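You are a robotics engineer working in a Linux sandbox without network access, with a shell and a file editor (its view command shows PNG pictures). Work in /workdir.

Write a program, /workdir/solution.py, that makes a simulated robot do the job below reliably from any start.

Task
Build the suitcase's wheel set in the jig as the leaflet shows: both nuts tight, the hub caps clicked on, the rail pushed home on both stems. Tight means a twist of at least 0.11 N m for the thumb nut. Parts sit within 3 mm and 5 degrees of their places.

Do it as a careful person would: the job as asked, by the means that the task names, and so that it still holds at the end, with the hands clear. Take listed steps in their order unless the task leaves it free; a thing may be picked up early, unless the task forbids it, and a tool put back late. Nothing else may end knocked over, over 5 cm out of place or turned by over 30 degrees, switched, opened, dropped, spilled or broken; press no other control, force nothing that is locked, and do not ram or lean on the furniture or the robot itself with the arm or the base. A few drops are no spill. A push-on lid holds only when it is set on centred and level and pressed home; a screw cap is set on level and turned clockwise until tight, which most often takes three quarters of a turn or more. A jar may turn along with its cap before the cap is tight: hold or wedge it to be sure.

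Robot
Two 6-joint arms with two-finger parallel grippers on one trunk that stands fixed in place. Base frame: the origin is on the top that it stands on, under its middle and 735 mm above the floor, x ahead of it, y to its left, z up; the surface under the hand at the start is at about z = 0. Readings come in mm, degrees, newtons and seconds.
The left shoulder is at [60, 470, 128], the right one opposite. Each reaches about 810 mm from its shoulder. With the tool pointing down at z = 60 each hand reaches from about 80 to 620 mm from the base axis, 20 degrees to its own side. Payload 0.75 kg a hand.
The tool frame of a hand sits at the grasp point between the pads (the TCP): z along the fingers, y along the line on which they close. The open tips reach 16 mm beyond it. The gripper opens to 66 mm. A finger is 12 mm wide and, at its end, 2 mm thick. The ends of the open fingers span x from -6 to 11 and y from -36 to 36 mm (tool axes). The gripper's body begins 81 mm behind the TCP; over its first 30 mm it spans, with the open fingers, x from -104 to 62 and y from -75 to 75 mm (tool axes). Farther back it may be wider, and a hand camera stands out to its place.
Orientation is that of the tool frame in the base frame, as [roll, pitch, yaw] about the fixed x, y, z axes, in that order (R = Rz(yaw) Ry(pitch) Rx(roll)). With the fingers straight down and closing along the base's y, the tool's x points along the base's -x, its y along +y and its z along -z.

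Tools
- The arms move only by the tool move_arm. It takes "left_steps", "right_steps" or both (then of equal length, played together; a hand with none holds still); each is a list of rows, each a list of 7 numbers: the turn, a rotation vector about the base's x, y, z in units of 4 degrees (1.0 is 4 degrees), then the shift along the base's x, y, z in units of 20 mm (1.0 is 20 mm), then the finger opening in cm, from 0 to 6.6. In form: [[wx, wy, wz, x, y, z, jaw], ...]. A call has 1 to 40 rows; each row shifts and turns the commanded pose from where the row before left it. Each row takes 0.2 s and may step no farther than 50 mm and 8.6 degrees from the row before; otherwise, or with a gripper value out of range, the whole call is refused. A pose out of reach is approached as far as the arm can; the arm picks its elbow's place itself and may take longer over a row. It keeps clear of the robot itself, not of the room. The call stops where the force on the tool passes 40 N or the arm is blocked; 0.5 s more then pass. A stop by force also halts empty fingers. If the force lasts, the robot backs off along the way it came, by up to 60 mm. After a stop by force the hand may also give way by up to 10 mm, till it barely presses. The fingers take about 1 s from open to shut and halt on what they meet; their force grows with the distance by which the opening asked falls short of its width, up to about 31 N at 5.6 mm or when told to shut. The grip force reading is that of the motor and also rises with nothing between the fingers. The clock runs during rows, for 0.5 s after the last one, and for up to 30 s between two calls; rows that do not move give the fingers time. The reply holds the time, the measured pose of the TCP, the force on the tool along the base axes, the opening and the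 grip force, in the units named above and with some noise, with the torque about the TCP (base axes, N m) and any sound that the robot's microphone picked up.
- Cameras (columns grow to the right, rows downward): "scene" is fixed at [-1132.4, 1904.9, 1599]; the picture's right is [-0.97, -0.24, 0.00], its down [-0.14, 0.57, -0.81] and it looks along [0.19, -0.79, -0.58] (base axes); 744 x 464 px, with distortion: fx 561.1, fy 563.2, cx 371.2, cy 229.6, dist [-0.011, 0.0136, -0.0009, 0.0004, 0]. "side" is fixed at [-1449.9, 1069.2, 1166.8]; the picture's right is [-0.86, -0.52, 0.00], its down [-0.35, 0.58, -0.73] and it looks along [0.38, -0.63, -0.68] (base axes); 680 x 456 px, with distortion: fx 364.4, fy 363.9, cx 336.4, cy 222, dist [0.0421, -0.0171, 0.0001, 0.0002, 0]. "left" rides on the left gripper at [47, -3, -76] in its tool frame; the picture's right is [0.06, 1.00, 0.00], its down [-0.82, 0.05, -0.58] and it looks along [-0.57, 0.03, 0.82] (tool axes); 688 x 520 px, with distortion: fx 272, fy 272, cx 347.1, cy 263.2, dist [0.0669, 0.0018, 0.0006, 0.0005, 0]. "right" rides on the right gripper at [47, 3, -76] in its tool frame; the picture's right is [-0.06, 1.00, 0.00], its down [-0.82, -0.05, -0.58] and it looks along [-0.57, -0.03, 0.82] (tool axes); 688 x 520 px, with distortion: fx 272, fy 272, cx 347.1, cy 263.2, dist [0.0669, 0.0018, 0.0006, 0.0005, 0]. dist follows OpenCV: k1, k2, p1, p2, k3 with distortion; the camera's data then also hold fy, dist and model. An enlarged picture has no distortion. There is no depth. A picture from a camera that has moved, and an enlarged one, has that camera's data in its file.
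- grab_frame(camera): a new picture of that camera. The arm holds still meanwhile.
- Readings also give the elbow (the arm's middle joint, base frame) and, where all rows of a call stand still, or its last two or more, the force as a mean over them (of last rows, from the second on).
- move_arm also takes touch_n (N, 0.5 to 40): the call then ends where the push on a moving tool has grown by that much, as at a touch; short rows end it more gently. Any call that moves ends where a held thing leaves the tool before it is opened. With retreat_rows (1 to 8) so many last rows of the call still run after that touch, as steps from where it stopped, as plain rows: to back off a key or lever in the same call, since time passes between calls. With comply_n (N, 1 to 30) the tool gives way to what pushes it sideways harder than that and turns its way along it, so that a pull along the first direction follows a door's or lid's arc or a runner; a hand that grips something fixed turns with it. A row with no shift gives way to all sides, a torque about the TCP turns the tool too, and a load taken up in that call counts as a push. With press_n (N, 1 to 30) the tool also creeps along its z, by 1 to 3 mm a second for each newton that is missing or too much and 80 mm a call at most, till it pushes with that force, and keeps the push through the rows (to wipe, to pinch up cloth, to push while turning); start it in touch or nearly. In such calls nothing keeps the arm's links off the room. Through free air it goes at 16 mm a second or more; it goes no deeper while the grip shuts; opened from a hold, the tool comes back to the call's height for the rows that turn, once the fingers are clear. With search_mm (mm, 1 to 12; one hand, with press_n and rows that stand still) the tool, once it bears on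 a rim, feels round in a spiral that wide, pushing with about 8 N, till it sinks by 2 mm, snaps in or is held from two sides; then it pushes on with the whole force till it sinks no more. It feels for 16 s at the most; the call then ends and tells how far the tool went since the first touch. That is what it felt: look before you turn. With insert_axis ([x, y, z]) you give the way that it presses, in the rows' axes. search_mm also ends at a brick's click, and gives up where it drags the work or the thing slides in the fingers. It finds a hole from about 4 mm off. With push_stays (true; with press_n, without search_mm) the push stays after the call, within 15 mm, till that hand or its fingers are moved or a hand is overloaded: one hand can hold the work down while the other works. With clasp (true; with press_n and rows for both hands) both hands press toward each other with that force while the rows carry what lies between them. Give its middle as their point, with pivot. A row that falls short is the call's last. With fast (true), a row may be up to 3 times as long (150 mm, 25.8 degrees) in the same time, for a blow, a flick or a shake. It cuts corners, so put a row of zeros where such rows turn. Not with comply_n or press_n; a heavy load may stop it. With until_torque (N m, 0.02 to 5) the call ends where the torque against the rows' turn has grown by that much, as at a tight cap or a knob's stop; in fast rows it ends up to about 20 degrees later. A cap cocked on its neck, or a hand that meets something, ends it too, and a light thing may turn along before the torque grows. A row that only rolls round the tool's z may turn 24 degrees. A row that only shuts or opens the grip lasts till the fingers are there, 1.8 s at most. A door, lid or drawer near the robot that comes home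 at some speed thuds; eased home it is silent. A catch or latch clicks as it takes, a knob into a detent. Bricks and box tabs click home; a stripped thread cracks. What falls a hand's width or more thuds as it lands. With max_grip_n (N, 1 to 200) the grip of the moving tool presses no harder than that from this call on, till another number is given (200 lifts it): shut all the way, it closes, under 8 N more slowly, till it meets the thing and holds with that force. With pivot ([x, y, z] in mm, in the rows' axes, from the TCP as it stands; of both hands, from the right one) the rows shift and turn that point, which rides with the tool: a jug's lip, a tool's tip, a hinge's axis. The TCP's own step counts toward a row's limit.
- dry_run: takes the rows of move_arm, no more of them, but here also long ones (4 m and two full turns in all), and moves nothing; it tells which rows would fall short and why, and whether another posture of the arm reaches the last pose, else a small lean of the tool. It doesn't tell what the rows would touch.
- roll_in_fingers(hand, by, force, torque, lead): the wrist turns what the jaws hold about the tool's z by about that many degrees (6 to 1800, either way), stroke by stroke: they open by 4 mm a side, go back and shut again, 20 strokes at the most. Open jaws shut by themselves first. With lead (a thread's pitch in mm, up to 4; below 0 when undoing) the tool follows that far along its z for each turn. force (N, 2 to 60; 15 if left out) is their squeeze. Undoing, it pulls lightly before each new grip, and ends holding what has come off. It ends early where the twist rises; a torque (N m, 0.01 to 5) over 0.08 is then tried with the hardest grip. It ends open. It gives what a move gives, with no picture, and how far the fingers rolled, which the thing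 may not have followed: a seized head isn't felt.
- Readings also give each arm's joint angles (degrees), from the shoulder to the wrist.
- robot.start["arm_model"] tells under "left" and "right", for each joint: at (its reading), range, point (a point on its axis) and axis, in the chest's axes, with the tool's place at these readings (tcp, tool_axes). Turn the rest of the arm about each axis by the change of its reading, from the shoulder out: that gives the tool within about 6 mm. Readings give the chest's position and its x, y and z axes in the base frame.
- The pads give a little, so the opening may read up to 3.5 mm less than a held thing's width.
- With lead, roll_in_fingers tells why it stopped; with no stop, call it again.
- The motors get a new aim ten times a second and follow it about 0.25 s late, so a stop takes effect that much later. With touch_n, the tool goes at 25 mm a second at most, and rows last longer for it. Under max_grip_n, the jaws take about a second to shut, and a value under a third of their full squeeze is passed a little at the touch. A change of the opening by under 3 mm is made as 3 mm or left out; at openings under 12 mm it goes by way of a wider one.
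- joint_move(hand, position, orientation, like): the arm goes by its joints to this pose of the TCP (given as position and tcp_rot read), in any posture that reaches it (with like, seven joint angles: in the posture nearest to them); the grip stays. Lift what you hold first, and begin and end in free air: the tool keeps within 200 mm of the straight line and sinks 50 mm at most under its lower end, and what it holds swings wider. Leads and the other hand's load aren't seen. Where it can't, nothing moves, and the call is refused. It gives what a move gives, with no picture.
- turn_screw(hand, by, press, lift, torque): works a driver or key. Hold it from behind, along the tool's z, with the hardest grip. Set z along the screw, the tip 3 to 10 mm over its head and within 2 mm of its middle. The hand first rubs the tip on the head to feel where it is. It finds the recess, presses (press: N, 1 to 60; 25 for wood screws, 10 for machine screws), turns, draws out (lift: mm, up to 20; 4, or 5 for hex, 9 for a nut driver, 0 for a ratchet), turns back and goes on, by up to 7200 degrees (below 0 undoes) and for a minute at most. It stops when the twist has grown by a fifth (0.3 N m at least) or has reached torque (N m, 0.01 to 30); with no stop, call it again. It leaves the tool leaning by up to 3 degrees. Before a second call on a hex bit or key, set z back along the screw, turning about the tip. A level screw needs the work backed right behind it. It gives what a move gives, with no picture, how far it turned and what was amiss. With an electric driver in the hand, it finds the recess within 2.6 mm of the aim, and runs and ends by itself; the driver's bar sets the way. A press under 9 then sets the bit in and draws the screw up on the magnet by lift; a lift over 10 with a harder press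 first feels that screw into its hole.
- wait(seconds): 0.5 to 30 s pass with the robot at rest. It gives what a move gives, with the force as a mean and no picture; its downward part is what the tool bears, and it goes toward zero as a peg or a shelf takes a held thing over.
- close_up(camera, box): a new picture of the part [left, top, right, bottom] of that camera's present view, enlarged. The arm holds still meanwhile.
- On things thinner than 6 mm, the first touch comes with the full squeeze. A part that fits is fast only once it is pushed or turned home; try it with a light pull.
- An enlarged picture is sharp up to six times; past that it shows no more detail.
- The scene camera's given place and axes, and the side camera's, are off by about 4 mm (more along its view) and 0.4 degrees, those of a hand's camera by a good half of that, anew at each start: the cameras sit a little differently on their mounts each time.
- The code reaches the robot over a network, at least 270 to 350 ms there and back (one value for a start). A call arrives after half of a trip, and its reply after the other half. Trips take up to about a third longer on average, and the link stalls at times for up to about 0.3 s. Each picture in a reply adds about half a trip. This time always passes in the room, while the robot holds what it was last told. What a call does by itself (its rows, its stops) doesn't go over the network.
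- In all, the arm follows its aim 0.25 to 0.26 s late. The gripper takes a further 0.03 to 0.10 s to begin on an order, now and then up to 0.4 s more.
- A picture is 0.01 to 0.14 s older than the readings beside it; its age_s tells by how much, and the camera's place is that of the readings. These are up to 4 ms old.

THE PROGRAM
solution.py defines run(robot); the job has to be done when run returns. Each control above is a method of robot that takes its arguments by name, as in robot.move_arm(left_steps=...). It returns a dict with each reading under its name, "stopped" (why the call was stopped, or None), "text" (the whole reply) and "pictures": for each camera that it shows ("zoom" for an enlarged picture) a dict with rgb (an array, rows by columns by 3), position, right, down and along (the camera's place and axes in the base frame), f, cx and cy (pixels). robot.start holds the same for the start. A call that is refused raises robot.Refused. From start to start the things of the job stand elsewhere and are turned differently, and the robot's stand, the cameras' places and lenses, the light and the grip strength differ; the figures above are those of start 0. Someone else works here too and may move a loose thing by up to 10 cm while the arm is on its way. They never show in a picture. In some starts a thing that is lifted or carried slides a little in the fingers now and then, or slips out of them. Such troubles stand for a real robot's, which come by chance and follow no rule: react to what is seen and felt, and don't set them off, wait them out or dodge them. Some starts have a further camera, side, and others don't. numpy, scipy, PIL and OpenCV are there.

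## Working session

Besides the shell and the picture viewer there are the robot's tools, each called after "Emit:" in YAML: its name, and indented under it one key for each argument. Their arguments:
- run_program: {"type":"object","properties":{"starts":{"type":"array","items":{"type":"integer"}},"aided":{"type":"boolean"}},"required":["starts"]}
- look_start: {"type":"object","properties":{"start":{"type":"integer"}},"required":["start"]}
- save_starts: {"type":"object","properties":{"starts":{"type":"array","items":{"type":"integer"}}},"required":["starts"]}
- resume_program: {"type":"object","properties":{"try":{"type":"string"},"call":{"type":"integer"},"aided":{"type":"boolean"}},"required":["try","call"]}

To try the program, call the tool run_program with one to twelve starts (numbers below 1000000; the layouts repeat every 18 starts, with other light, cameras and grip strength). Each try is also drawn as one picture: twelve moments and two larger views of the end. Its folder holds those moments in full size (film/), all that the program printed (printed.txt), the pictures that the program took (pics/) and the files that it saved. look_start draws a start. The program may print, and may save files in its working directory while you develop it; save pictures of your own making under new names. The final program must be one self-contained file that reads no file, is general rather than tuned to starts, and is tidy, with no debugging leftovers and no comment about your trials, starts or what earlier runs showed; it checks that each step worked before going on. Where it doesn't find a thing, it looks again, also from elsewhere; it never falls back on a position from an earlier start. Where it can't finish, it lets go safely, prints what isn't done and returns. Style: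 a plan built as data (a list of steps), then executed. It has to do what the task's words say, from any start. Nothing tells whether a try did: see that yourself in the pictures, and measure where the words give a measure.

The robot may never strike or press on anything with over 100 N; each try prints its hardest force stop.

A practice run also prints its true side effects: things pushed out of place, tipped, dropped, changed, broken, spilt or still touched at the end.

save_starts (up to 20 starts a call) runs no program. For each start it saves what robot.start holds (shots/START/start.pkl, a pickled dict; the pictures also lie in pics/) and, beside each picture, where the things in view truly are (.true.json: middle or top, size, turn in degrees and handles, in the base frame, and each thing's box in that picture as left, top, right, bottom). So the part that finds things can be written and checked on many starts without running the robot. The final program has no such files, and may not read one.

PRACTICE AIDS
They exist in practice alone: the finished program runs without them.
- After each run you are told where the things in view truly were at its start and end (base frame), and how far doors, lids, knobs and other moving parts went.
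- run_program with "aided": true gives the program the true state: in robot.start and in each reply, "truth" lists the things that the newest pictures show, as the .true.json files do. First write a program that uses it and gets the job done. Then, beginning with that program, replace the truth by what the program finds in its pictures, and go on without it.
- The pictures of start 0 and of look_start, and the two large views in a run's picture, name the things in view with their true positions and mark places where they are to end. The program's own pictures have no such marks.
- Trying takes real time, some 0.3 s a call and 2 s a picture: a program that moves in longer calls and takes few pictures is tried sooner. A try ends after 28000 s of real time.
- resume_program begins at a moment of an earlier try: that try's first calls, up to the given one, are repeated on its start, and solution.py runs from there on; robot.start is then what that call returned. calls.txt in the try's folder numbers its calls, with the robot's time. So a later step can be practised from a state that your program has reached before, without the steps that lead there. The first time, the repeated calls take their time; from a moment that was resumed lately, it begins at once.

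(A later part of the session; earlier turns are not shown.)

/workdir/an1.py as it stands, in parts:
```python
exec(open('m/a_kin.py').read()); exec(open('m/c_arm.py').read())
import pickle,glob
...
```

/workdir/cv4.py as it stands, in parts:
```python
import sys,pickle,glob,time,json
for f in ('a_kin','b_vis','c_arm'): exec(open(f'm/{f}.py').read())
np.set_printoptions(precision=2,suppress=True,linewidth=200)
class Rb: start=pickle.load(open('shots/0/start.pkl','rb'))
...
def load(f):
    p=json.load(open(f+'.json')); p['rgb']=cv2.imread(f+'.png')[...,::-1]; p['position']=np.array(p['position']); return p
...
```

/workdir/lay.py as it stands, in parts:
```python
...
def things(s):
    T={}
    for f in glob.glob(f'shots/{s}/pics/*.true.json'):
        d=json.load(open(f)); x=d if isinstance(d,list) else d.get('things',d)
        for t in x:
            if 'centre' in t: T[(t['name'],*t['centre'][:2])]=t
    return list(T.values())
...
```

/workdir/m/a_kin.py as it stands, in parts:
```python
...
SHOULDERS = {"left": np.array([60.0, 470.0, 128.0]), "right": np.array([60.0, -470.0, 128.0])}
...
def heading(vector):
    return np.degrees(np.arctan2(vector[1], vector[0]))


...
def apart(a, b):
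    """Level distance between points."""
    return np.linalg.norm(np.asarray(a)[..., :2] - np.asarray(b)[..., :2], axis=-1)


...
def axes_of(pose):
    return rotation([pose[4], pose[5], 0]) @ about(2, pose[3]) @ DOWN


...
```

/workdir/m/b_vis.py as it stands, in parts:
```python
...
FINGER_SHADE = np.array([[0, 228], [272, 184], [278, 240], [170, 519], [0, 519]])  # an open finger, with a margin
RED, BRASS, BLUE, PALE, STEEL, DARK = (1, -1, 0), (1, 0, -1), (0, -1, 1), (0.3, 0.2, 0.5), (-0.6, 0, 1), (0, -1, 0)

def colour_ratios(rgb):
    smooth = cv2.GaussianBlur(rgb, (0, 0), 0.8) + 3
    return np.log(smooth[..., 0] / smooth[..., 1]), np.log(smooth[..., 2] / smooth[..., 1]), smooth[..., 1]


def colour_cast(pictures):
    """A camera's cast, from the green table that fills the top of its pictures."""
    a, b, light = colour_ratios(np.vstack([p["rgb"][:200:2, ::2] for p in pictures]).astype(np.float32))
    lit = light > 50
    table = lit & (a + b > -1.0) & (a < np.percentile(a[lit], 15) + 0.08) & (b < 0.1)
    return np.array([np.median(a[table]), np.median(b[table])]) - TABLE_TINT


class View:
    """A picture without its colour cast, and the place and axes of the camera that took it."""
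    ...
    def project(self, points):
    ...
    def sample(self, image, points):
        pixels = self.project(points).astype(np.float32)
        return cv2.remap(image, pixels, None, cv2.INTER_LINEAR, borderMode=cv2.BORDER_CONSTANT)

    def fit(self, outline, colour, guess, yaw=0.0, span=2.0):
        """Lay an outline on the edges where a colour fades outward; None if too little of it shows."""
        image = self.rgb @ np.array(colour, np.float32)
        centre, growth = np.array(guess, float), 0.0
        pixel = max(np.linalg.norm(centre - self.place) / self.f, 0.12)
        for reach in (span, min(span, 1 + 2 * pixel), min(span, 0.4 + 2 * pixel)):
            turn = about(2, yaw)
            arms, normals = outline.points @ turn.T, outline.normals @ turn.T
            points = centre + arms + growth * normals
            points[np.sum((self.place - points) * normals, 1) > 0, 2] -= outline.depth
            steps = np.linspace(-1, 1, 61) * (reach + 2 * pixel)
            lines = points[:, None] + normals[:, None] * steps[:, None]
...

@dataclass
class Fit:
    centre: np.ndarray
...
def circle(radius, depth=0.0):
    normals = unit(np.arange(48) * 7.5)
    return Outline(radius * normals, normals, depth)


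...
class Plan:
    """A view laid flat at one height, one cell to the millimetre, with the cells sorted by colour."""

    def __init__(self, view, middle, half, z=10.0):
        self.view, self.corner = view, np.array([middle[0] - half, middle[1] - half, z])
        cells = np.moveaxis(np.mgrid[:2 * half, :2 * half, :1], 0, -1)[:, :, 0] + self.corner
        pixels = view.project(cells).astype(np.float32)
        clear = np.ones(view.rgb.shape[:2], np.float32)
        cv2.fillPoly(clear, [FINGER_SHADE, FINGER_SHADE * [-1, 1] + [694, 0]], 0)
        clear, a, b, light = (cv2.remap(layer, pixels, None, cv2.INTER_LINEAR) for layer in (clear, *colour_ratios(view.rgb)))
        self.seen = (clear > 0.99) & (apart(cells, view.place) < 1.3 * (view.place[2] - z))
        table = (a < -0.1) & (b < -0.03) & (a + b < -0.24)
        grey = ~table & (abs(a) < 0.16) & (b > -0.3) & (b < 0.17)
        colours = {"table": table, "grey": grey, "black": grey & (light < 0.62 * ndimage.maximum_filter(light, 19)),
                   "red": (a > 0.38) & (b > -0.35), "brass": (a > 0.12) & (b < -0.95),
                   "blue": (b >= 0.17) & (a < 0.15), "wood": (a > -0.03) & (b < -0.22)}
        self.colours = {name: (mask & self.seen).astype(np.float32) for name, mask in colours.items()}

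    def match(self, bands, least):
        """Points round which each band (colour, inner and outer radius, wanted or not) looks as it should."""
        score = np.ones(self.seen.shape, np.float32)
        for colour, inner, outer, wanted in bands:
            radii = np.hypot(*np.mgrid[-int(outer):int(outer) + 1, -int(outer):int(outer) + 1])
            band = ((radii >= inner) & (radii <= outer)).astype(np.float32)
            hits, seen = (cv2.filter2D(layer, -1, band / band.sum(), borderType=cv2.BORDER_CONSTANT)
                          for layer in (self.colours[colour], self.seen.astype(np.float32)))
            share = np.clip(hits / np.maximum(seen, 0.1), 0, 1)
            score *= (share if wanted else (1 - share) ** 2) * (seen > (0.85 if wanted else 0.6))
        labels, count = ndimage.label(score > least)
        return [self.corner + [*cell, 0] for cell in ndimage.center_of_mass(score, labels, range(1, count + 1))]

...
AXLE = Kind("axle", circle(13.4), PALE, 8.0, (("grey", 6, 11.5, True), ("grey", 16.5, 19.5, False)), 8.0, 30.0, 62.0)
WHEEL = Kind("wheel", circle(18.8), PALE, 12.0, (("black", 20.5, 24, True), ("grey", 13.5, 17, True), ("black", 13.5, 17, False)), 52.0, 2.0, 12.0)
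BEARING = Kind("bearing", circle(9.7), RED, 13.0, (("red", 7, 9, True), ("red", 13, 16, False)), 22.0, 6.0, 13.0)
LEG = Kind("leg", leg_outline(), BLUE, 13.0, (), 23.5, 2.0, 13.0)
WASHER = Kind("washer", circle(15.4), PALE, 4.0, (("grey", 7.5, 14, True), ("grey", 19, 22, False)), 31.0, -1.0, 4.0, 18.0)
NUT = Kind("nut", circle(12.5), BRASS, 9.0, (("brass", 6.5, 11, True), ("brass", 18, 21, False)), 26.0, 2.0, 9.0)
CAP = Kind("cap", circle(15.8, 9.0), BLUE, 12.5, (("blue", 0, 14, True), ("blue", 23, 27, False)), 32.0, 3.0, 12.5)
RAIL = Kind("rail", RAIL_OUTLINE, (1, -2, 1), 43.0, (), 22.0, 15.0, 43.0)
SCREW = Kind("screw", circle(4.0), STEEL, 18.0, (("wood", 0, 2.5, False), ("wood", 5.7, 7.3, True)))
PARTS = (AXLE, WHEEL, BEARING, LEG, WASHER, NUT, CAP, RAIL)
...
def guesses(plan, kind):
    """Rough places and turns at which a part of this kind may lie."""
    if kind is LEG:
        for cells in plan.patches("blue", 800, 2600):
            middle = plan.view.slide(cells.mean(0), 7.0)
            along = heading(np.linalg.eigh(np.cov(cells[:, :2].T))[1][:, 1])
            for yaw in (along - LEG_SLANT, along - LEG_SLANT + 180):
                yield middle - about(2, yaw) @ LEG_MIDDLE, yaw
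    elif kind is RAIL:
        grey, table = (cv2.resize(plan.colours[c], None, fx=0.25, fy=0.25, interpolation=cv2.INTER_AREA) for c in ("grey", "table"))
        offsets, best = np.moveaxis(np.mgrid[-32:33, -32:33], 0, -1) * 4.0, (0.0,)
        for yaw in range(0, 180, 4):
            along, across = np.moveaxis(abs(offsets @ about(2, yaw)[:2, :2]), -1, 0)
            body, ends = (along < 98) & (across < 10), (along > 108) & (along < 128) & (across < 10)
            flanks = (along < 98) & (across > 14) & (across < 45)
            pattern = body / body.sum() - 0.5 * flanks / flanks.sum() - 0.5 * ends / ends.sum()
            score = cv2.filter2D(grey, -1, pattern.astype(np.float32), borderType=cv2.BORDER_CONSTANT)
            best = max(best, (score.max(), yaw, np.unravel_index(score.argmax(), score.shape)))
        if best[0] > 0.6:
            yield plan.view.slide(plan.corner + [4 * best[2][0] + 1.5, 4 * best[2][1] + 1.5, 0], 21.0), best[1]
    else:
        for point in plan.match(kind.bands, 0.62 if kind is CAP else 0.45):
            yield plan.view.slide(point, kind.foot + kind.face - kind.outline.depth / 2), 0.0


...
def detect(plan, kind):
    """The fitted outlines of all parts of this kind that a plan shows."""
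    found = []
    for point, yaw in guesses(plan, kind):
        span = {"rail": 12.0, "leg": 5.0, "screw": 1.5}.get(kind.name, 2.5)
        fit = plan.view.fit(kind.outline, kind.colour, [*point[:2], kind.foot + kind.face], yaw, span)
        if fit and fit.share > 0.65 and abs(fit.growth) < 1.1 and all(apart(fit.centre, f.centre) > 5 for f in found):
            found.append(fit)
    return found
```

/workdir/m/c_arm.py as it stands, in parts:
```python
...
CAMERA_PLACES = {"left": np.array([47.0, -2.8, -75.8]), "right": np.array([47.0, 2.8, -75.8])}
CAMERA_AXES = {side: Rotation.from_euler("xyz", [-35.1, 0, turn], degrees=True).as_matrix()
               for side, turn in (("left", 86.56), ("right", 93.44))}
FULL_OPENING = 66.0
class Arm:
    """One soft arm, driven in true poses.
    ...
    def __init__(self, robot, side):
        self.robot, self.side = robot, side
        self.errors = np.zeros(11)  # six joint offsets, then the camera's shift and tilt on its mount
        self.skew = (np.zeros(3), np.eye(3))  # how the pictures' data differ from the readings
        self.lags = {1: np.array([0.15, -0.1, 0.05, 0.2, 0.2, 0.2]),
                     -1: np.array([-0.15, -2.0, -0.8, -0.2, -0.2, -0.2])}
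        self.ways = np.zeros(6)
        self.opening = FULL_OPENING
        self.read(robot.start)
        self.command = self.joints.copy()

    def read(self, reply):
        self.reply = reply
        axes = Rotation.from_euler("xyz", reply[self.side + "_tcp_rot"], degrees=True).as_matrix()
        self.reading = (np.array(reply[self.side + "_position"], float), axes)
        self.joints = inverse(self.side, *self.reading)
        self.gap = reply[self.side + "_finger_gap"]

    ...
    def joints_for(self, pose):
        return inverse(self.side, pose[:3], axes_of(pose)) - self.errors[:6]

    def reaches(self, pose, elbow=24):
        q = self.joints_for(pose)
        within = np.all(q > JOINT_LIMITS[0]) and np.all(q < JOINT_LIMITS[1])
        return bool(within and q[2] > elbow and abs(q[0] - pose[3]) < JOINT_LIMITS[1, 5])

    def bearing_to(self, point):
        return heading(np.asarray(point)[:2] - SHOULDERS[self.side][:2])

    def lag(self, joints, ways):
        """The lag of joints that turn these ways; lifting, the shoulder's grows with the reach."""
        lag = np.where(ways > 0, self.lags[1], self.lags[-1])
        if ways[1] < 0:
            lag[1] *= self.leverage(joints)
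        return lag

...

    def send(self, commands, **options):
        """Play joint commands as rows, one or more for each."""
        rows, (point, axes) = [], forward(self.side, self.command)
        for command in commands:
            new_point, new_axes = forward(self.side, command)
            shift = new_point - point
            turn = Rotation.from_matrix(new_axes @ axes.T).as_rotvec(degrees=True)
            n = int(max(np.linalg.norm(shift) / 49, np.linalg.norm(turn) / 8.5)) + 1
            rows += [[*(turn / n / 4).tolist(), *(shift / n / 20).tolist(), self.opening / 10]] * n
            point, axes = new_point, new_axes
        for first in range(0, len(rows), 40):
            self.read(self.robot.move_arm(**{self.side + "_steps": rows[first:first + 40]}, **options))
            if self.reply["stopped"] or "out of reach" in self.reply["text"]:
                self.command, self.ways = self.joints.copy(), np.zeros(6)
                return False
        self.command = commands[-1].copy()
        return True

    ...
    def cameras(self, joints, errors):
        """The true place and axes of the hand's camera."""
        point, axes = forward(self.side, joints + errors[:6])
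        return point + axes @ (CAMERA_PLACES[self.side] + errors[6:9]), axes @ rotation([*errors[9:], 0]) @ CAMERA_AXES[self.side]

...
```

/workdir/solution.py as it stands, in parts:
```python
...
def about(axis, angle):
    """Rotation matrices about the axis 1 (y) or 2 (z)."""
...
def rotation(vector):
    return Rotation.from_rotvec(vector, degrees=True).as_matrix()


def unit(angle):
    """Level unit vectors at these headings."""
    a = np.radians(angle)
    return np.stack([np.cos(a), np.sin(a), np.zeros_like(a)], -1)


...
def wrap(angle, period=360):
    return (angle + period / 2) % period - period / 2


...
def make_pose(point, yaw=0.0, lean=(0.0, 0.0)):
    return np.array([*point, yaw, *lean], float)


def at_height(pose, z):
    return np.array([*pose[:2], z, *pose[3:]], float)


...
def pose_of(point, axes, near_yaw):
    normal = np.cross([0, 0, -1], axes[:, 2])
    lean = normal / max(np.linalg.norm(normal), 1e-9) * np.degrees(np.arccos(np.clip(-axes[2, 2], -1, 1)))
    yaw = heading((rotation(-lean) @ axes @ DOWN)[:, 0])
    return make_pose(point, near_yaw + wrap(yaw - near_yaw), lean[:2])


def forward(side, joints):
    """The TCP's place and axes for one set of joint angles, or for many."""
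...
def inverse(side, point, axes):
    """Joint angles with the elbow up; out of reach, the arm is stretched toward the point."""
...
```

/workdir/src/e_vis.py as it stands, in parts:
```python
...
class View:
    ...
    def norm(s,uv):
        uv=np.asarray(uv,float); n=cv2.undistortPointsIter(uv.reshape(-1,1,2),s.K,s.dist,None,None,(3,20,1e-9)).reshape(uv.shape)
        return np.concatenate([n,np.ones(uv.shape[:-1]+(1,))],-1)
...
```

View /workdir/v/a.png

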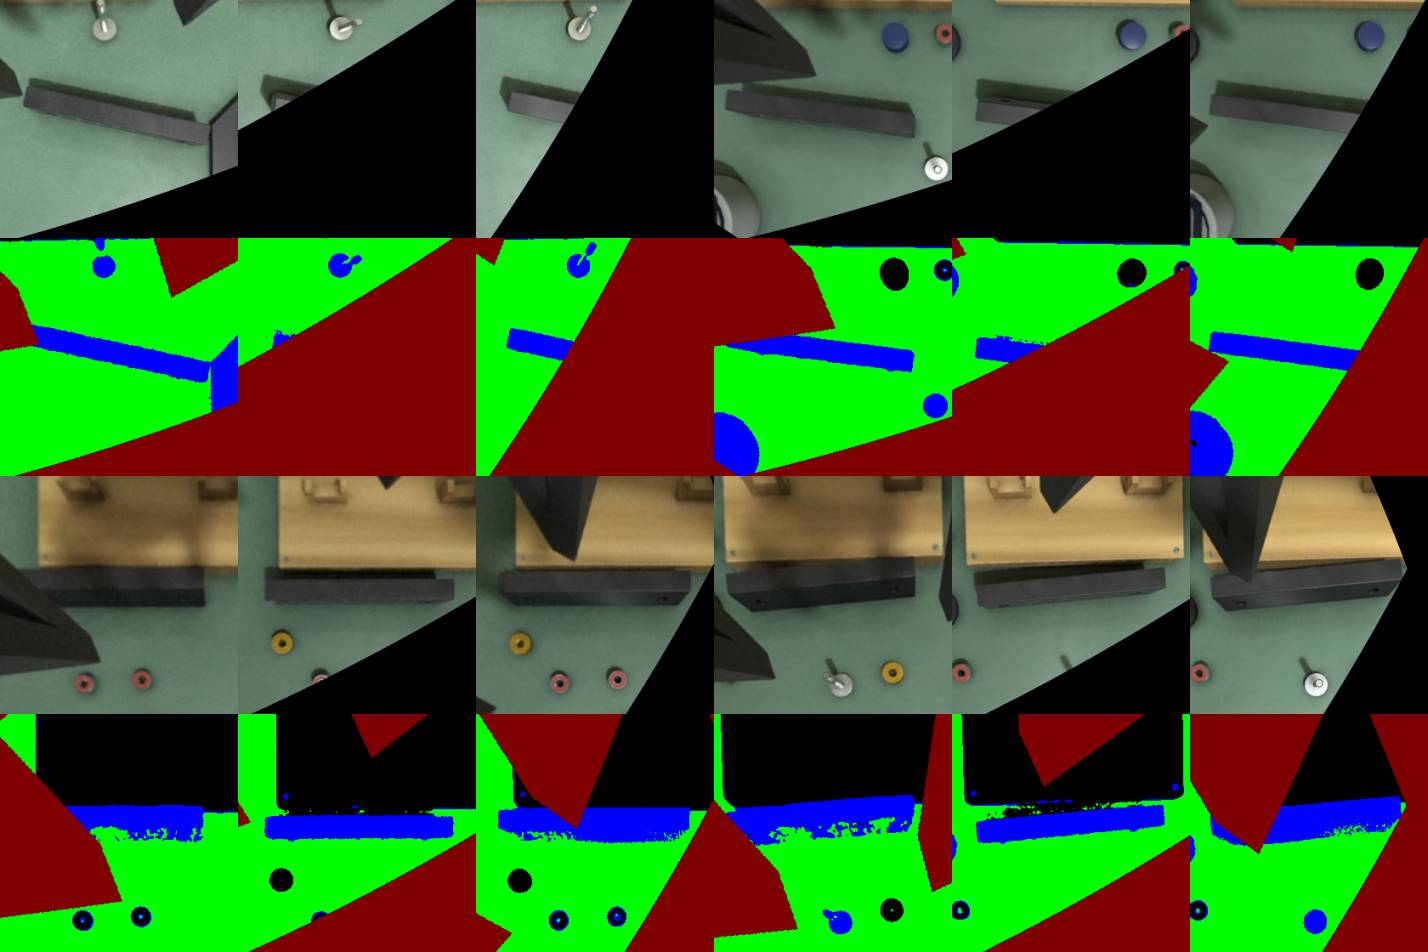

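```bash
cd /workdir; cat > cov.py <<'E'
from cv4 import *
rng=np.random.default_rng(0)
pic=Rb.start['pictures']['right']; clear=np.ones((520,688),np.float32); cv2.fillPoly(clear,[FINGER_SHADE,FINGER_SHADE*[-1,1]+[694,0]],0)
G=np.moveaxis(np.mgrid[-20:660:10,-570:280:10,10:11],0,-1)[:,:,0].astype(float)
def seen(a,p):
    v=View(pic,[0,0],*a.cameras(a.joints_for(p),a.errors)); m=(v.sample(clear,G)>.99)&(apart(G,v.place)<1.0*(v.place[2]-10))
    return ndimage.binary_erosion(m,np.ones((5,5)),border_value=1)
CAL={'right':[(260,-120,150,90,15,0),(380,-130,150,120,-10,-15),(420,-240,140,60,0,-20),(400,-340,150,-60,-20,0),(300,-330,160,-100,0,15),(260,-240,140,-30,20,20),(330,-60,130,10,10,-15)],
'left':[(330,20,150,-110,-15,0),(240,0,150,-60,0,15),(260,60,140,30,15,0),(350,80,150,10,0,-20),(200,40,130,-10,-15,-10),(330,60,130,-150,0,-10)]}
x,y=G[...,0],G[...,1]
ok=(apart(G,[0,0])>70)&(apart(G,SHOULDERS['right'])>130)&~((x>530)&(y<-20)&(y>-390))&(x>0)&(y>-545)
for side,n,reg in (('right',11,ok&(y<70)&(x<590)&(apart(G,SHOULDERS['right'])<620)),('left',7,ok&(y>-40)&(y<240)&(x>60)&(x<640))):
    a=Arm(Rb,side); C=[]
    while len(C)<2500:
        p=np.array([rng.integers(10,49)*10,rng.integers(-50,25)*10,rng.choice([210,250]),rng.integers(-9,10)*15,rng.integers(-2,3)*10,rng.integers(-2,3)*10],float)
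        wr=p[:3]-axes_of(p)[:,2]*200; body=p[:3]-axes_of(p)[:,2]*100
        if a.reaches(p,32) and min(apart(p,[0,0]),apart(wr,[0,0]))>190 and apart(wr,SHOULDERS[side])>190 and abs(a.joints_for(p)[5])<110 and a.joints_for(p)[4]<115 and body[0]<480 and (p[1]<60 if side=='right' else p[1]>0): C.append((p,seen(a,p)))
    base=sum(seen(a,np.array(p,float)).astype(int) for p in CAL[side]); val=np.array([0,10,14,15]+[15.2]*30); ch=[]
    for it in range(4*n):
        if len(ch)==n: ch.pop(0)
        cnt=base+sum(C[i][1].astype(int) for i in ch); gain=(val[cnt+1]-val[cnt])*reg
        ch.append(int(np.argmax([gain[m].sum() for p,m in C])))
    cnt=base+sum(C[i][1].astype(int) for i in ch); print(side,[np.mean(cnt[reg]>=k).round(3) for k in (1,2,3)],G[reg&(cnt==0)][::4,:2].astype(int).tolist())
    print(sorted([tuple(C[i][0].astype(int).tolist()) for i in ch],key=lambda p:heading(np.array(p[:2])-SHOULDERS[side][:2])))
E
python cov.py
```

```text
right [np.float64(1.0), np.float64(0.999), np.float64(0.954)] []
[(330, -430, 250, 15, -20, 20), (310, -430, 250, 0, -10, 20), (330, -420, 250, 105, -20, -20), (460, -310, 250, 120, -20, -20), (470, -180, 250, 120, -20, -20), (250, -200, 250, 105, -20, 0), (310, -90, 250, 135, -20, -20), (220, -90, 250, 15, 10, 20), (150, -200, 250, 15, -10, 20), (100, -330, 250, 105, -20, -10), (100, -250, 250, -15, 10, 10)]
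left [np.float64(1.0), np.float64(0.998), np.float64(0.932)] []
[(240, 20, 250, 15, -10, 20), (210, 230, 250, -15, -10, 20), (310, 100, 250, 30, -10, 20), (260, 220, 250, -15, 0, 20), (370, 120, 250, 0, -10, 20), (410, 120, 250, 0, -20, 20), (470, 130, 250, 60, -20, -10)]
```

```bash
cd /workdir; python - <<'E'
s=open('m/b_vis.py').read()
s=s.replace('''RED, BRASS, BLUE, PALE, STEEL, DARK = (1, -1, 0), (1, 0, -1), (0, -1, 1), (0.3, 0.2, 0.5), (-0.6, 0, 1), (0, -1, 0)''',
'''RED, BRASS, BLUE, PALE, STEEL, GREY = (1, -1, 0), (1, 0, -1), (0, -1, 1), (0.3, 0.2, 0.5), (-0.6, 0, 1), None''')
s=s.replace('''        image = self.rgb @ np.array(colour, np.float32)
''','''        if colour is GREY:
            a, b, _ = colour_ratios(self.rgb)
            image = -100 * np.minimum(abs(a) + abs(b), 0.4)
        else:
            image = self.rgb @ np.array(colour, np.float32)
''')
s=s.replace('RAIL_OUTLINE, (1, -2, 1), 43.0, (), 22.0, 15.0, 43.0)','RAIL_OUTLINE, GREY, 43.0, (), 22.0, 22.0, 43.0)')
s=s.replace('''        span = {"rail": 12.0, "leg": 5.0, "screw": 1.5}.get(kind.name, 2.5)
''','''        if kind is RAIL:
            return [Fit(np.array([*point[:2], RAIL.face]), yaw, 0.0, 1.0, 0.0)]
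        span = {"leg": 5.0, "screw": 1.5}.get(kind.name, 2.5)
''').replace("abs(fit.growth) < 1.1","abs(fit.growth) < (0.7 if kind is AXLE else 1.1)")
s=s.replace("@dataclass\nclass Kind","@dataclass(eq=False)\nclass Kind")
s=s.replace('''        grey, table = (cv2.resize(plan.colours[c], None, fx=0.25, fy=0.25, interpolation=cv2.INTER_AREA) for c in ("grey", "table"))
''','''        grey = cv2.resize(plan.colours["grey"], None, fx=0.25, fy=0.25, interpolation=cv2.INTER_AREA)
''')
open('m/b_vis.py','w').write(s)

s=open('m/c_arm.py').read()
s=s[:s.index('    def send(self')]
s=s.replace("-1: np.array([-0.15, -2.0, -0.8, -0.2, -0.2, -0.2])","-1: np.array([-0.15, -2.28, -0.95, -0.15, -0.25, -0.2])").replace("[0.15, -0.1, 0.05, 0.2, 0.2, 0.2]","[0.15, -0.1, 0.1, 0.15, 0.25, 0.2]")
s=s.replace("        self.ways = np.zeros(6)\n","        self.cast = np.zeros(2)\n        self.ways = np.zeros(6)\n")
s=s.replace("        self.command = self.joints.copy()\n","        self.command, self.goal = self.joints.copy(), self.pose\n")
s+='''    def rows(self, commands, longest=49.0, widest=8.5):
        """Rows that lead from the present command through these."""
        rows, (point, axes) = [], forward(self.side, self.command)
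        for command in commands:
            new_point, new_axes = forward(self.side, command)
            shift = new_point - point
            turn = Rotation.from_matrix(new_axes @ axes.T).as_rotvec(degrees=True)
            n = int(max(np.linalg.norm(shift) / longest, np.linalg.norm(turn) / widest)) + 1
            rows += [[*(turn / n / 4).tolist(), *(shift / n / 20).tolist(), self.opening / 10]] * n
            point, axes = new_point, new_axes
        return rows

    def send(self, commands, **options):
        """Play joint commands; False if they were cut short."""
        rows = self.rows(commands)
        for first in range(0, len(rows), 40):
            self.read(self.robot.move_arm(**{self.side + "_steps": rows[first:first + 40]}, **options))
            if self.reply["stopped"] or "out of reach" in self.reply["text"]:
                self.forget()
                return False
        self.command = commands[-1].copy()
        return True

    def forget(self):
        """The command is no longer known: take it to be the reading until the next restart."""
        self.command, self.ways, self.goal, self.lost = self.joints.copy(), np.zeros(6), self.pose, True

    def restart(self, pose):
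        """Go to a nearby pose in free air by an absolute command."""
        goal = self.joints_for(pose)
        ways = np.where(goal > self.joints, 1, -1)
        command = goal + self.lag(goal, ways)
        point, axes = forward(self.side, command)
        try:
            self.read(self.robot.joint_move(
                hand=self.side, position=point.tolist(), like=list(self.reply[self.side + "_joint angles"]),
                orientation=Rotation.from_matrix(axes).as_euler("xyz", degrees=True).tolist()))
        except self.robot.Refused:
            return
        self.command, self.ways, self.goal, self.lost = command, ways, pose, False

    def move(self, *poses, step=40.0, onward=False, rest=0, **options):
        """Follow straight lines, from where the hand is or, to keep up a push, onward from its last goal."""
        path = [self.goal if onward else self.pose]
        for pose in poses:
            change = pose - path[-1]
            n = int(max(np.linalg.norm(change[:3]) / step, np.linalg.norm(change[3:]) / min(8, step))) + 1
            path += [path[-1] + change * k / n for k in range(1, n + 1)]
        path.insert(-1, 0.25 * path[-2] + 0.75 * path[-1])
        expected, commands = self.joints_for(path[0]), [self.command]
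        for pose in path[1:]:
            goal = self.joints_for(pose)
            turning = abs(goal - expected) > 0.1
            ways = np.where(turning, np.sign(goal - expected), self.ways)
            if np.any((ways != self.ways)[1:3]):
                commands.append(np.where(ways != self.ways, expected + 0.8 * self.lag(goal, ways), commands[-1]))
            commands.append(np.where(turning, goal + self.lag(goal, ways), commands[-1]))
            expected, self.ways = np.where(turning, goal, expected), ways
        self.goal = path[-1]
        return self.send(commands[1:] + commands[-1:] * rest, **options)

    def permits(self, *poses):
        """Whether the robot's own body leaves room for these poses."""
        rows = self.rows([self.joints_for(pose) for pose in poses], 500, 60)
        return "short by" not in self.robot.dry_run(**{self.side + "_steps": rows})["text"]

    def relax(self):
        """Stop pushing: put every command in the middle of its joint's play."""
        self.ways, self.goal = np.zeros(6), self.pose
        self.send([self.joints + (self.lag(self.joints, np.ones(6)) + self.lag(self.joints, -np.ones(6))) / 2])

    def carried(self, point, joints=None):
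        """Where a point of the tool frame is."""
        tcp, axes = forward(self.side, (self.joints if joints is None else joints) + self.errors[:6])
        return tcp + axes @ point

    def raised(self, pose, lift):
        """The pose from which the shoulder alone lowers the hand by this much, into the given pose."""
        q = self.joints_for(pose) + self.errors[:6]
        q[1] -= np.degrees(lift / apart(pose, SHOULDERS[self.side]))
        return pose_of(*forward(self.side, q), pose[3])

    def steer(self, point, target, within=0.5):
        """Aim a point of the tool with the wrist, which has the finest steps, then lower it with the shoulder."""
        for attempt in range(8):
            here = self.carried(point)
            rates = np.column_stack([self.carried(point, self.joints + 0.1 * np.eye(6)[j]) - here for j in (1, 3, 4)]) * 10
            turns = np.linalg.solve(rates, target - here)
            astray = abs(turns) * np.linalg.norm(rates, axis=0) > within + 0.03 * attempt
            if attempt == 7 or not astray[1:].any():
                break
            command = self.command.copy()
            for j, turn in zip(np.array([3, 4])[astray[1:]], turns[1:][astray[1:]]):
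                self.ways[j] = np.sign(turn)
                command[j] = self.joints[j] + turn + self.lags[np.sign(turn)][j]
            if not self.send([command]):
                return False
        reached, command = self.joints.copy(), self.command.copy()
        reached[1] += turns[0]
        command[1], self.ways[1] = reached[1] + self.lags[1][1], 1
        self.goal = pose_of(*forward(self.side, reached + self.errors[:6]), self.goal[3])
        return self.send([self.command + (command - self.command) * k / 3 for k in (1, 2, 3)])

    def grip(self, opening, **options):
        self.opening = min(opening, FULL_OPENING)
        self.send([self.command] * 2, **options)
        return self.gap

    def cameras(self, joints, errors):
        """The true place and axes of the hand's camera."""
        point, axes = forward(self.side, joints + errors[:6])
        return point + axes @ (CAMERA_PLACES[self.side] + errors[6:9]), axes @ rotation([*errors[9:], 0]) @ CAMERA_AXES[self.side]

    def joints_in(self, picture):
        """The joint readings at the moment of a picture, from the camera's data."""
        u, _, v = np.linalg.svd(camera_axes(picture))
        axes = self.skew[1].T @ u @ v @ CAMERA_AXES[self.side].T
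        return inverse(self.side, picture["position"] - self.skew[0] - axes @ CAMERA_PLACES[self.side], axes)

    def view_of(self, picture):
        return View(picture, self.cast, *self.cameras(self.joints_in(picture), self.errors))

    def picture(self):
        return self.robot.grab_frame(camera=self.side)["pictures"][self.side]

    def look(self):
        picture = self.picture()
        self.joints = self.joints_in(picture)
        return self.view_of(picture)

    def look_closely(self, point, radius):
        """An enlarged view of a level circle."""
        whole = View(self.robot.start["pictures"][self.side], self.cast, *self.cameras(self.joints, self.errors))
        pixels = whole.project(point + radius * unit(np.arange(0, 360, 30)))
        size = np.array(whole.rgb.shape[1::-1]) - 2
        half = size / 2 * np.clip(np.max(np.ptp(pixels, axis=0) / size), 0.17, 1)
        middle = np.clip((pixels.min(0) + pixels.max(0)) / 2, half, size - half)
        box = np.concatenate([middle - half, middle + half]).round().astype(int).tolist()
        picture = self.robot.close_up(camera=self.side, box=box)["pictures"]["zoom"]
        if "axes" not in picture:
            pass
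        return self.view_of(picture)

    def calibrate(self, shots):
        """Find the errors that make the landmarks in all (reading, picture) pairs fall together."""
        pictures = [picture for _, picture in shots]
        self.cast = colour_cast(pictures)
        turns = [camera_axes(p) @ (axes @ CAMERA_AXES[self.side]).T for (_, axes), p in shots]
        shifts = [p["position"] - point - axes @ CAMERA_PLACES[self.side] for (point, axes), p in shots]
        self.skew = (np.median(shifts, 0), Rotation.from_matrix(turns).mean().as_matrix())
        joints = np.array([self.joints_in(p) for p in pictures])
        doubt = np.array([1, 1, 1, 3, 3, 3, 3, 3, 3, 0.25, 0.25])
        for gates in ((45, 30, 20, 12, 6), (6, 3, 2)):
            marks = []
            for shot, picture in enumerate(pictures):
                plan = Plan.below(self.view_of(picture))
                marks += [(shot, k, fit.centre[2], *(fit.centre - plan.view.place) @ plan.view.axes)
                          for k, kind in enumerate(LANDMARKS) for fit in detect(plan, kind)]
            shot, kind, z, *rays = np.array(marks).reshape(-1, 6).T
            shot, rays = shot.astype(int), np.transpose(rays)
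            ranges = np.linalg.norm(rays, axis=1)

            def landmarks(errors):
                places, axes = self.cameras(joints, errors)
                ways = np.einsum("nij,nj->ni", axes[shot], rays)
                return (places[shot] + ways * ((z - places[shot, 2]) / ways[:, 2])[:, None])[:, :2]

            def misfit(errors):
                points = landmarks(errors)
                return np.concatenate([((points[i] - points[j]) * weights).ravel(), 0.15 * errors / doubt])

            for gate in gates:
                points = landmarks(self.errors)
                close = (apart(points[:, None], points[None]) < gate) & (kind[:, None] == kind)
                i, j = np.nonzero(np.triu(close, 1))
                weights = (300 / np.hypot(ranges[i], ranges[j]) / np.sqrt(close.sum(1)[i]))[:, None]
                self.errors = least_squares(misfit, self.errors, loss="soft_l1", f_scale=gate / 20).x
        paired = np.union1d(i, j)
        return kind[paired], landmarks(self.errors)[paired], np.median(abs(misfit(self.errors)))


def camera_axes(picture):
    return np.column_stack([picture[key] for key in ("right", "down", "along")])


'''
s=s.replace('''        if "axes" not in picture:
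            pass
''','')
s=s.replace("        self.opening = FULL_OPENING\n","        self.opening, self.lost = FULL_OPENING, True\n")
open('m/c_arm.py','w').write(s)

s=open('m/b_vis.py').read()
s=s.replace('''    def match(self''','''    @classmethod
    def below(cls, view, z=10.0):
        """A plan of all that the view shows from steeply above."""
        rays = np.array([[x, y, 1.0] for x in (-1.2, 0, 1.2) for y in (-0.9, -0.3, 0.3)]) @ view.axes.T
        drop = np.maximum(-rays[:, 2], np.hypot(*rays[:, :2].T) / 1.3)
        corners = view.place[:2] + rays[:, :2] * ((view.place[2] - z) / drop)[:, None]
        return cls(view, corners.min(0), corners.max(0), z)

    @classmethod
    def around(cls, view, middle, half, z=10.0):
        return cls(view, np.asarray(middle[:2]) - half, np.asarray(middle[:2]) + half, z)

    def match(self''')
s=s.replace('''    def __init__(self, view, middle, half, z=10.0):
        self.view, self.corner = view, np.array([middle[0] - half, middle[1] - half, z])
        cells = np.moveaxis(np.mgrid[:2 * half, :2 * half, :1], 0, -1)[:, :, 0] + self.corner
''','''    def __init__(self, view, low, high, z):
        self.view, self.corner = view, np.array([*np.floor(low), z])
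        rows, columns = (np.ceil(high) - np.floor(low)).astype(int)
        cells = np.moveaxis(np.mgrid[:rows, :columns, :1], 0, -1)[:, :, 0] + self.corner
''')
open('m/b_vis.py','w').write(s)
E
cat > m/d_world.py <<'E'
# ---------------------------------------------------------------- the bench

BOARD_TOP = 18.0
SCREW_PLACES = np.array([[x, y, 0.0] for x in (-71, 71) for y in (-116, 116)])
POCKET_PLACES = np.array([[41.0, -68.5, 0.0], [41.0, 81.5, 0.0]])
MAP_LOW, MAP_HIGH = np.array([-140.0, -700.0]), np.array([780.0, 420.0])


@dataclass(eq=False)
class Thing:
    kind: Kind
    foot: np.ndarray  # the middle of its underside; of a leg, that of its eye
    yaw: float = 0.0
    fitted: bool = False  # a wheel with a bearing in it

    def discs(self):
        """Middles and radii of circles that cover it from above."""
        if self.kind is RAIL:
            local = [(x, 0, 12) for x in range(-90, 91, 10)]
        elif self.kind is LEG:
            local = [(0, 0, 12), (-18, -6, 13), (-39, -12, 16), (-58, -12, 6), (-71, -12, 6)]
        else:
            local = [(0, 0, max(self.kind.width / 2, 13 if self.kind is AXLE else 0))]
        local = np.array(local, float)
        return self.foot + (local * [1, 1, 0]) @ about(2, self.yaw).T, local[:, 2]


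def gather(fits, radius):
    """Fits from many views in groups that lie together, the largest group first."""
    groups = []
    for fit in fits:
        group = next((g for g in groups if apart(g[0].centre, fit.centre) < radius), None)
        groups.append([fit]) if group is None else group.append(fit)
    return sorted(groups, key=lambda group: -sum(fit.share for fit in group))


def find_jig(screws):
    """The board's middle and turn, from the four screws in its corners."""
    groups = gather(screws, 4)
    points = np.array([np.median([fit.centre for fit in group], 0) for group in groups]).reshape(-1, 3)
    best = (0, None, None)
    for first in points[:12]:
        for second in points[:12]:
            for a, b in ((0, 1), (2, 3), (0, 3), (1, 2)):
                yaw = wrap(heading(second - first) - heading(SCREW_PLACES[b] - SCREW_PLACES[a]))
                corners = first + (SCREW_PLACES - SCREW_PLACES[a]) @ about(2, yaw).T
                corner, group = np.nonzero(apart(corners[:, None], points[None]) < 4)
                votes = sum(len(groups[g]) for g in group)
                if abs(yaw) < 45 and len(set(corner)) >= 3 and votes > best[0]:
                    best = (votes, corner, group)
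    if not best[0]:
        return None
    local, seen = SCREW_PLACES[best[1]], points[best[2]]
    a, b = local - local.mean(0), seen - seen.mean(0)
    yaw = np.degrees(np.arctan2(np.cross(a, b)[:, 2].sum(), np.sum(a * b)))
    return seen.mean(0) - about(2, yaw) @ local.mean(0), yaw


class Bench:
    """Where the jig, the loose parts and all other things are."""

    def __init__(self, plans):
        self.things = []
        for kind, wanted in zip(PARTS, PART_COUNTS):
            groups = gather([fit for plan in plans for fit in detect(plan, kind)], 45 if kind is RAIL else 10)
            groups = [g for g in groups if self.on_table(g[0].centre)][:wanted]
            for group in groups:
                yaws = [group[0].yaw + wrap(fit.yaw - group[0].yaw, 180) for fit in group]
                foot = np.median([fit.centre for fit in group], 0) - [0, 0, kind.face]
                self.things.append(Thing(kind, foot, np.median(yaws)))
        seen, table, wood = np.zeros((3, *(MAP_HIGH - MAP_LOW).astype(int)), np.float32)
        for plan in plans:
            move = np.float32([[1, 0, plan.corner[1] - MAP_LOW[1]], [0, 1, plan.corner[0] - MAP_LOW[0]]])
            for total, layer in ((seen, plan.seen.astype(np.float32)), (table, plan.colours["table"]), (wood, plan.colours["wood"])):
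                total += cv2.warpAffine(layer, move, total.shape[::-1], flags=cv2.INTER_NEAREST)
        loose = np.zeros(seen.shape, np.uint8)
        for thing in self.things:
            for middle, radius in zip(*thing.discs()):
                cv2.circle(loose, (middle[:2] - MAP_LOW)[::-1].astype(int).tolist(), int(radius + 5 + 0.4 * thing.kind.height), 1, -1)
        wooden = ndimage.binary_fill_holes(ndimage.binary_opening(wood > 0.5 * seen, np.ones((17, 17))))
        other = (table + wood <= 0.55 * seen) & (loose == 0) & ~ndimage.binary_dilation(wooden, iterations=5)
        self.wood, self.other = self.distances(wooden), self.distances(ndimage.binary_opening(other, np.ones((3, 3))))

    @staticmethod
    def on_table(point):
        return 0 < point[0] < 680 and -600 < point[1] < 300

    @staticmethod
    def distances(mask):
        """The distance to the mask, below zero within it."""
        outside, inside = (cv2.distanceTransform(m.astype(np.uint8), cv2.DIST_L2, 5) for m in (~mask, mask))
        return outside - inside

    def room(self, points, ignore=()):
        """The level distance from each point to the nearest thing that reaches up to it."""
        points = np.asarray(points)
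        cells = np.moveaxis(points[..., :2] - MAP_LOW, -1, 0)
        wood, other = (ndimage.map_coordinates(layer, cells, order=0, mode="nearest") for layer in (self.wood, self.other))
        z = points[..., 2]
        room = np.minimum(other + 0.3 * z, np.where(z < BOARD_TOP + 2, wood, np.inf))
        for thing in self.things:
            if thing not in ignore:
                middles, radii = thing.discs()
                gap = (apart(points[..., None, :], middles) - radii).min(-1)
                room = np.minimum(room, np.where(z < thing.foot[2] + thing.kind.height + 4, gap, np.inf))
        return room


# ---------------------------------------------------------------- choosing grasps

FINGERTIP = 16.0  # how far the tips reach beyond the TCP
BODY = np.array([[-104, 25, -81], [-104, -25, -81], [-104, 0, -81], [-60, 30, -81], [-60, -30, -81], [62, 35, -81], [62, -35, -81],
                 [62, 0, -81], [20, 75, -81], [20, -75, -81], [-20, 75, -81], [-20, -75, -81]], float)
TRAVEL, HOVER = 145.0, 70.0  # the TCP's height on its way, and its rise over a grasp to look


def hand_points(opening):
    """Points on the outside of the fingers and the gripper's body, in the tool frame."""
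    fingers = [[x, side * (opening / 2 + 2 + 0.42 * up), FINGERTIP - up]
               for up in (0, 10, 22, 38, 58) for side in (-1, 1) for x in (-6 - 0.12 * up, 2, 10 + 0.12 * up)]
    return np.vstack([fingers, BODY])


def opening_for(kind):
    return min(kind.width + 16, FULL_OPENING)


def grasp_pose(thing, yaw, tilt=0.0, toward=0.0):
    """The pose that takes the thing between the fingertips, with the tool leaning toward a heading."""
    pose = make_pose(thing.foot, yaw, tilt * unit(toward - 90)[:2])
    axes = axes_of(pose)
    corners = np.array([[x, y * thing.kind.width / 2, FINGERTIP] for x in (-6, 6) for y in (-1, 1)])
    pose[:2] -= (axes @ [0, 0, FINGERTIP - 5])[:2]
    pose[2] += thing.kind.tips - (corners @ axes.T)[:, 2].min()
    return pose


def hover_over(pose):
    """Where the hand looks from before it goes down to this pose."""
    return pose + [*(-HOVER * axes_of(pose)[:, 2]), 0, 0, 0]


def grasps(bench, arm, thing, upright):
    """(cost, yaw, tilt, toward) of the grasps that the arm reaches, the best first."""
    bearing = arm.bearing_to(thing.foot)
    if thing.kind is LEG:
        yaws = [(thing.yaw + LEG_GRIP + slant + half, 0.05 * abs(slant)) for slant in (0, -10, 7) for half in (0, 180)]
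    elif thing.kind is RAIL:
        yaws = [(thing.yaw, 0), (thing.yaw + 180, 0)]
    else:
        yaws = [(bearing + turn, 0) for turn in range(-160, 161, 10)]
    found, points = [], hand_points(opening_for(thing.kind))
    for yaw, cost in yaws:
        yaw = bearing + wrap(yaw - bearing)
        ahead = bearing + wrap(yaw - bearing, 180)
        headings = (ahead, (ahead + bearing) / 2, bearing) if thing.kind is LEG else (ahead,)
        for tilt, toward in [(0, 0)] + [(t, h) for t in (8, 14, 20, 27, 34) for h in headings if not upright]:
            pose = grasp_pose(thing, yaw, tilt, toward)
            sideways = tilt * abs(np.sin(np.radians(toward - yaw)))
            if sideways < 24 and arm.reaches(pose, 32) and arm.reaches(hover_over(pose), 28):
                tight = np.maximum(7 - bench.room(pose[:3] + points @ axes_of(pose).T, [thing]), 0)
                crowding = 0.3 * np.sum(tight[:-len(BODY)] ** 2) ** 0.5 + 0.15 * np.sum(tight[-len(BODY):] ** 2) ** 0.5
                found.append((cost + crowding + ((yaw - bearing) / 130) ** 2 + 0.04 * tilt + 0.2 * sideways, yaw, tilt, toward))
    return sorted(found)


LEG_GRIP = 15.0  # the fingers stand this much askew on a leg's eye, clear of its neck
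PART_COUNTS = (2, 4, 4, 2, 2, 2, 2, 1)

E
cat > m/e_job.py <<'E'
# ---------------------------------------------------------------- the job

SURVEY = {
    "right": [(330, -430, 250, 15, -20, 20), (310, -430, 250, 0, -10, 20), (100, -250, 250, -15, 10, 10),
              (150, -200, 250, 15, -10, 20), (220, -90, 250, 15, 10, 20), (310, -90, 250, 135, -20, -20),
              (250, -200, 250, 105, -20, 0), (100, -330, 250, 105, -20, -10), (330, -420, 250, 105, -20, -20),
              (460, -310, 250, 120, -20, -20), (470, -180, 250, 120, -20, -20), (380, -130, 150, 120, -10, -15),
              (260, -120, 150, 90, 15, 0), (330, -60, 130, 10, 10, -15), (420, -240, 140, 60, 0, -20),
              (260, -240, 140, -30, 20, 20), (400, -340, 150, -60, -20, 0), (300, -330, 160, -100, 0, 15)],
    "left": [(260, 220, 250, -15, 0, 20), (210, 230, 250, -15, -10, 20), (240, 20, 250, 15, -10, 20),
             (310, 100, 250, 30, -10, 20), (370, 120, 250, 0, -10, 20), (410, 120, 250, 0, -20, 20),
             (470, 130, 250, 60, -20, -10), (350, 80, 150, 10, 0, -20), (260, 60, 140, 30, 15, 0),
             (200, 40, 130, -10, -15, -10), (240, 0, 150, -60, 0, 15), (330, 20, 150, -110, -15, 0),
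             (330, 60, 130, -150, 0, -10)]}
PARKING = {"left": make_pose((280, 380, 300), -20), "right": make_pose((300, -420, 230), 10)}

AXLE_FOOT = 12.0  # heights of each part's foot in the finished set
AXLE_TIP = AXLE_FOOT + AXLE.height
LOWER_WHEEL, LEG_SEAT, UPPER_WHEEL, WASHER_SEAT, NUT_SEAT, CAP_SEAT = 20.0, 33.0, 46.0, 59.0, 63.0, 63.0


class Setback(Exception):
    """Something went wrong that another try may put right."""


@dataclass
class Hold:
    """A thing in a hand."""
    thing: Thing
    foot: np.ndarray  # in the tool frame
    yaw: float  # the thing's turn less the tool's
    pitch: float  # the tool's lean about its y at which the thing is level

    def pose_for(self, foot, yaw):
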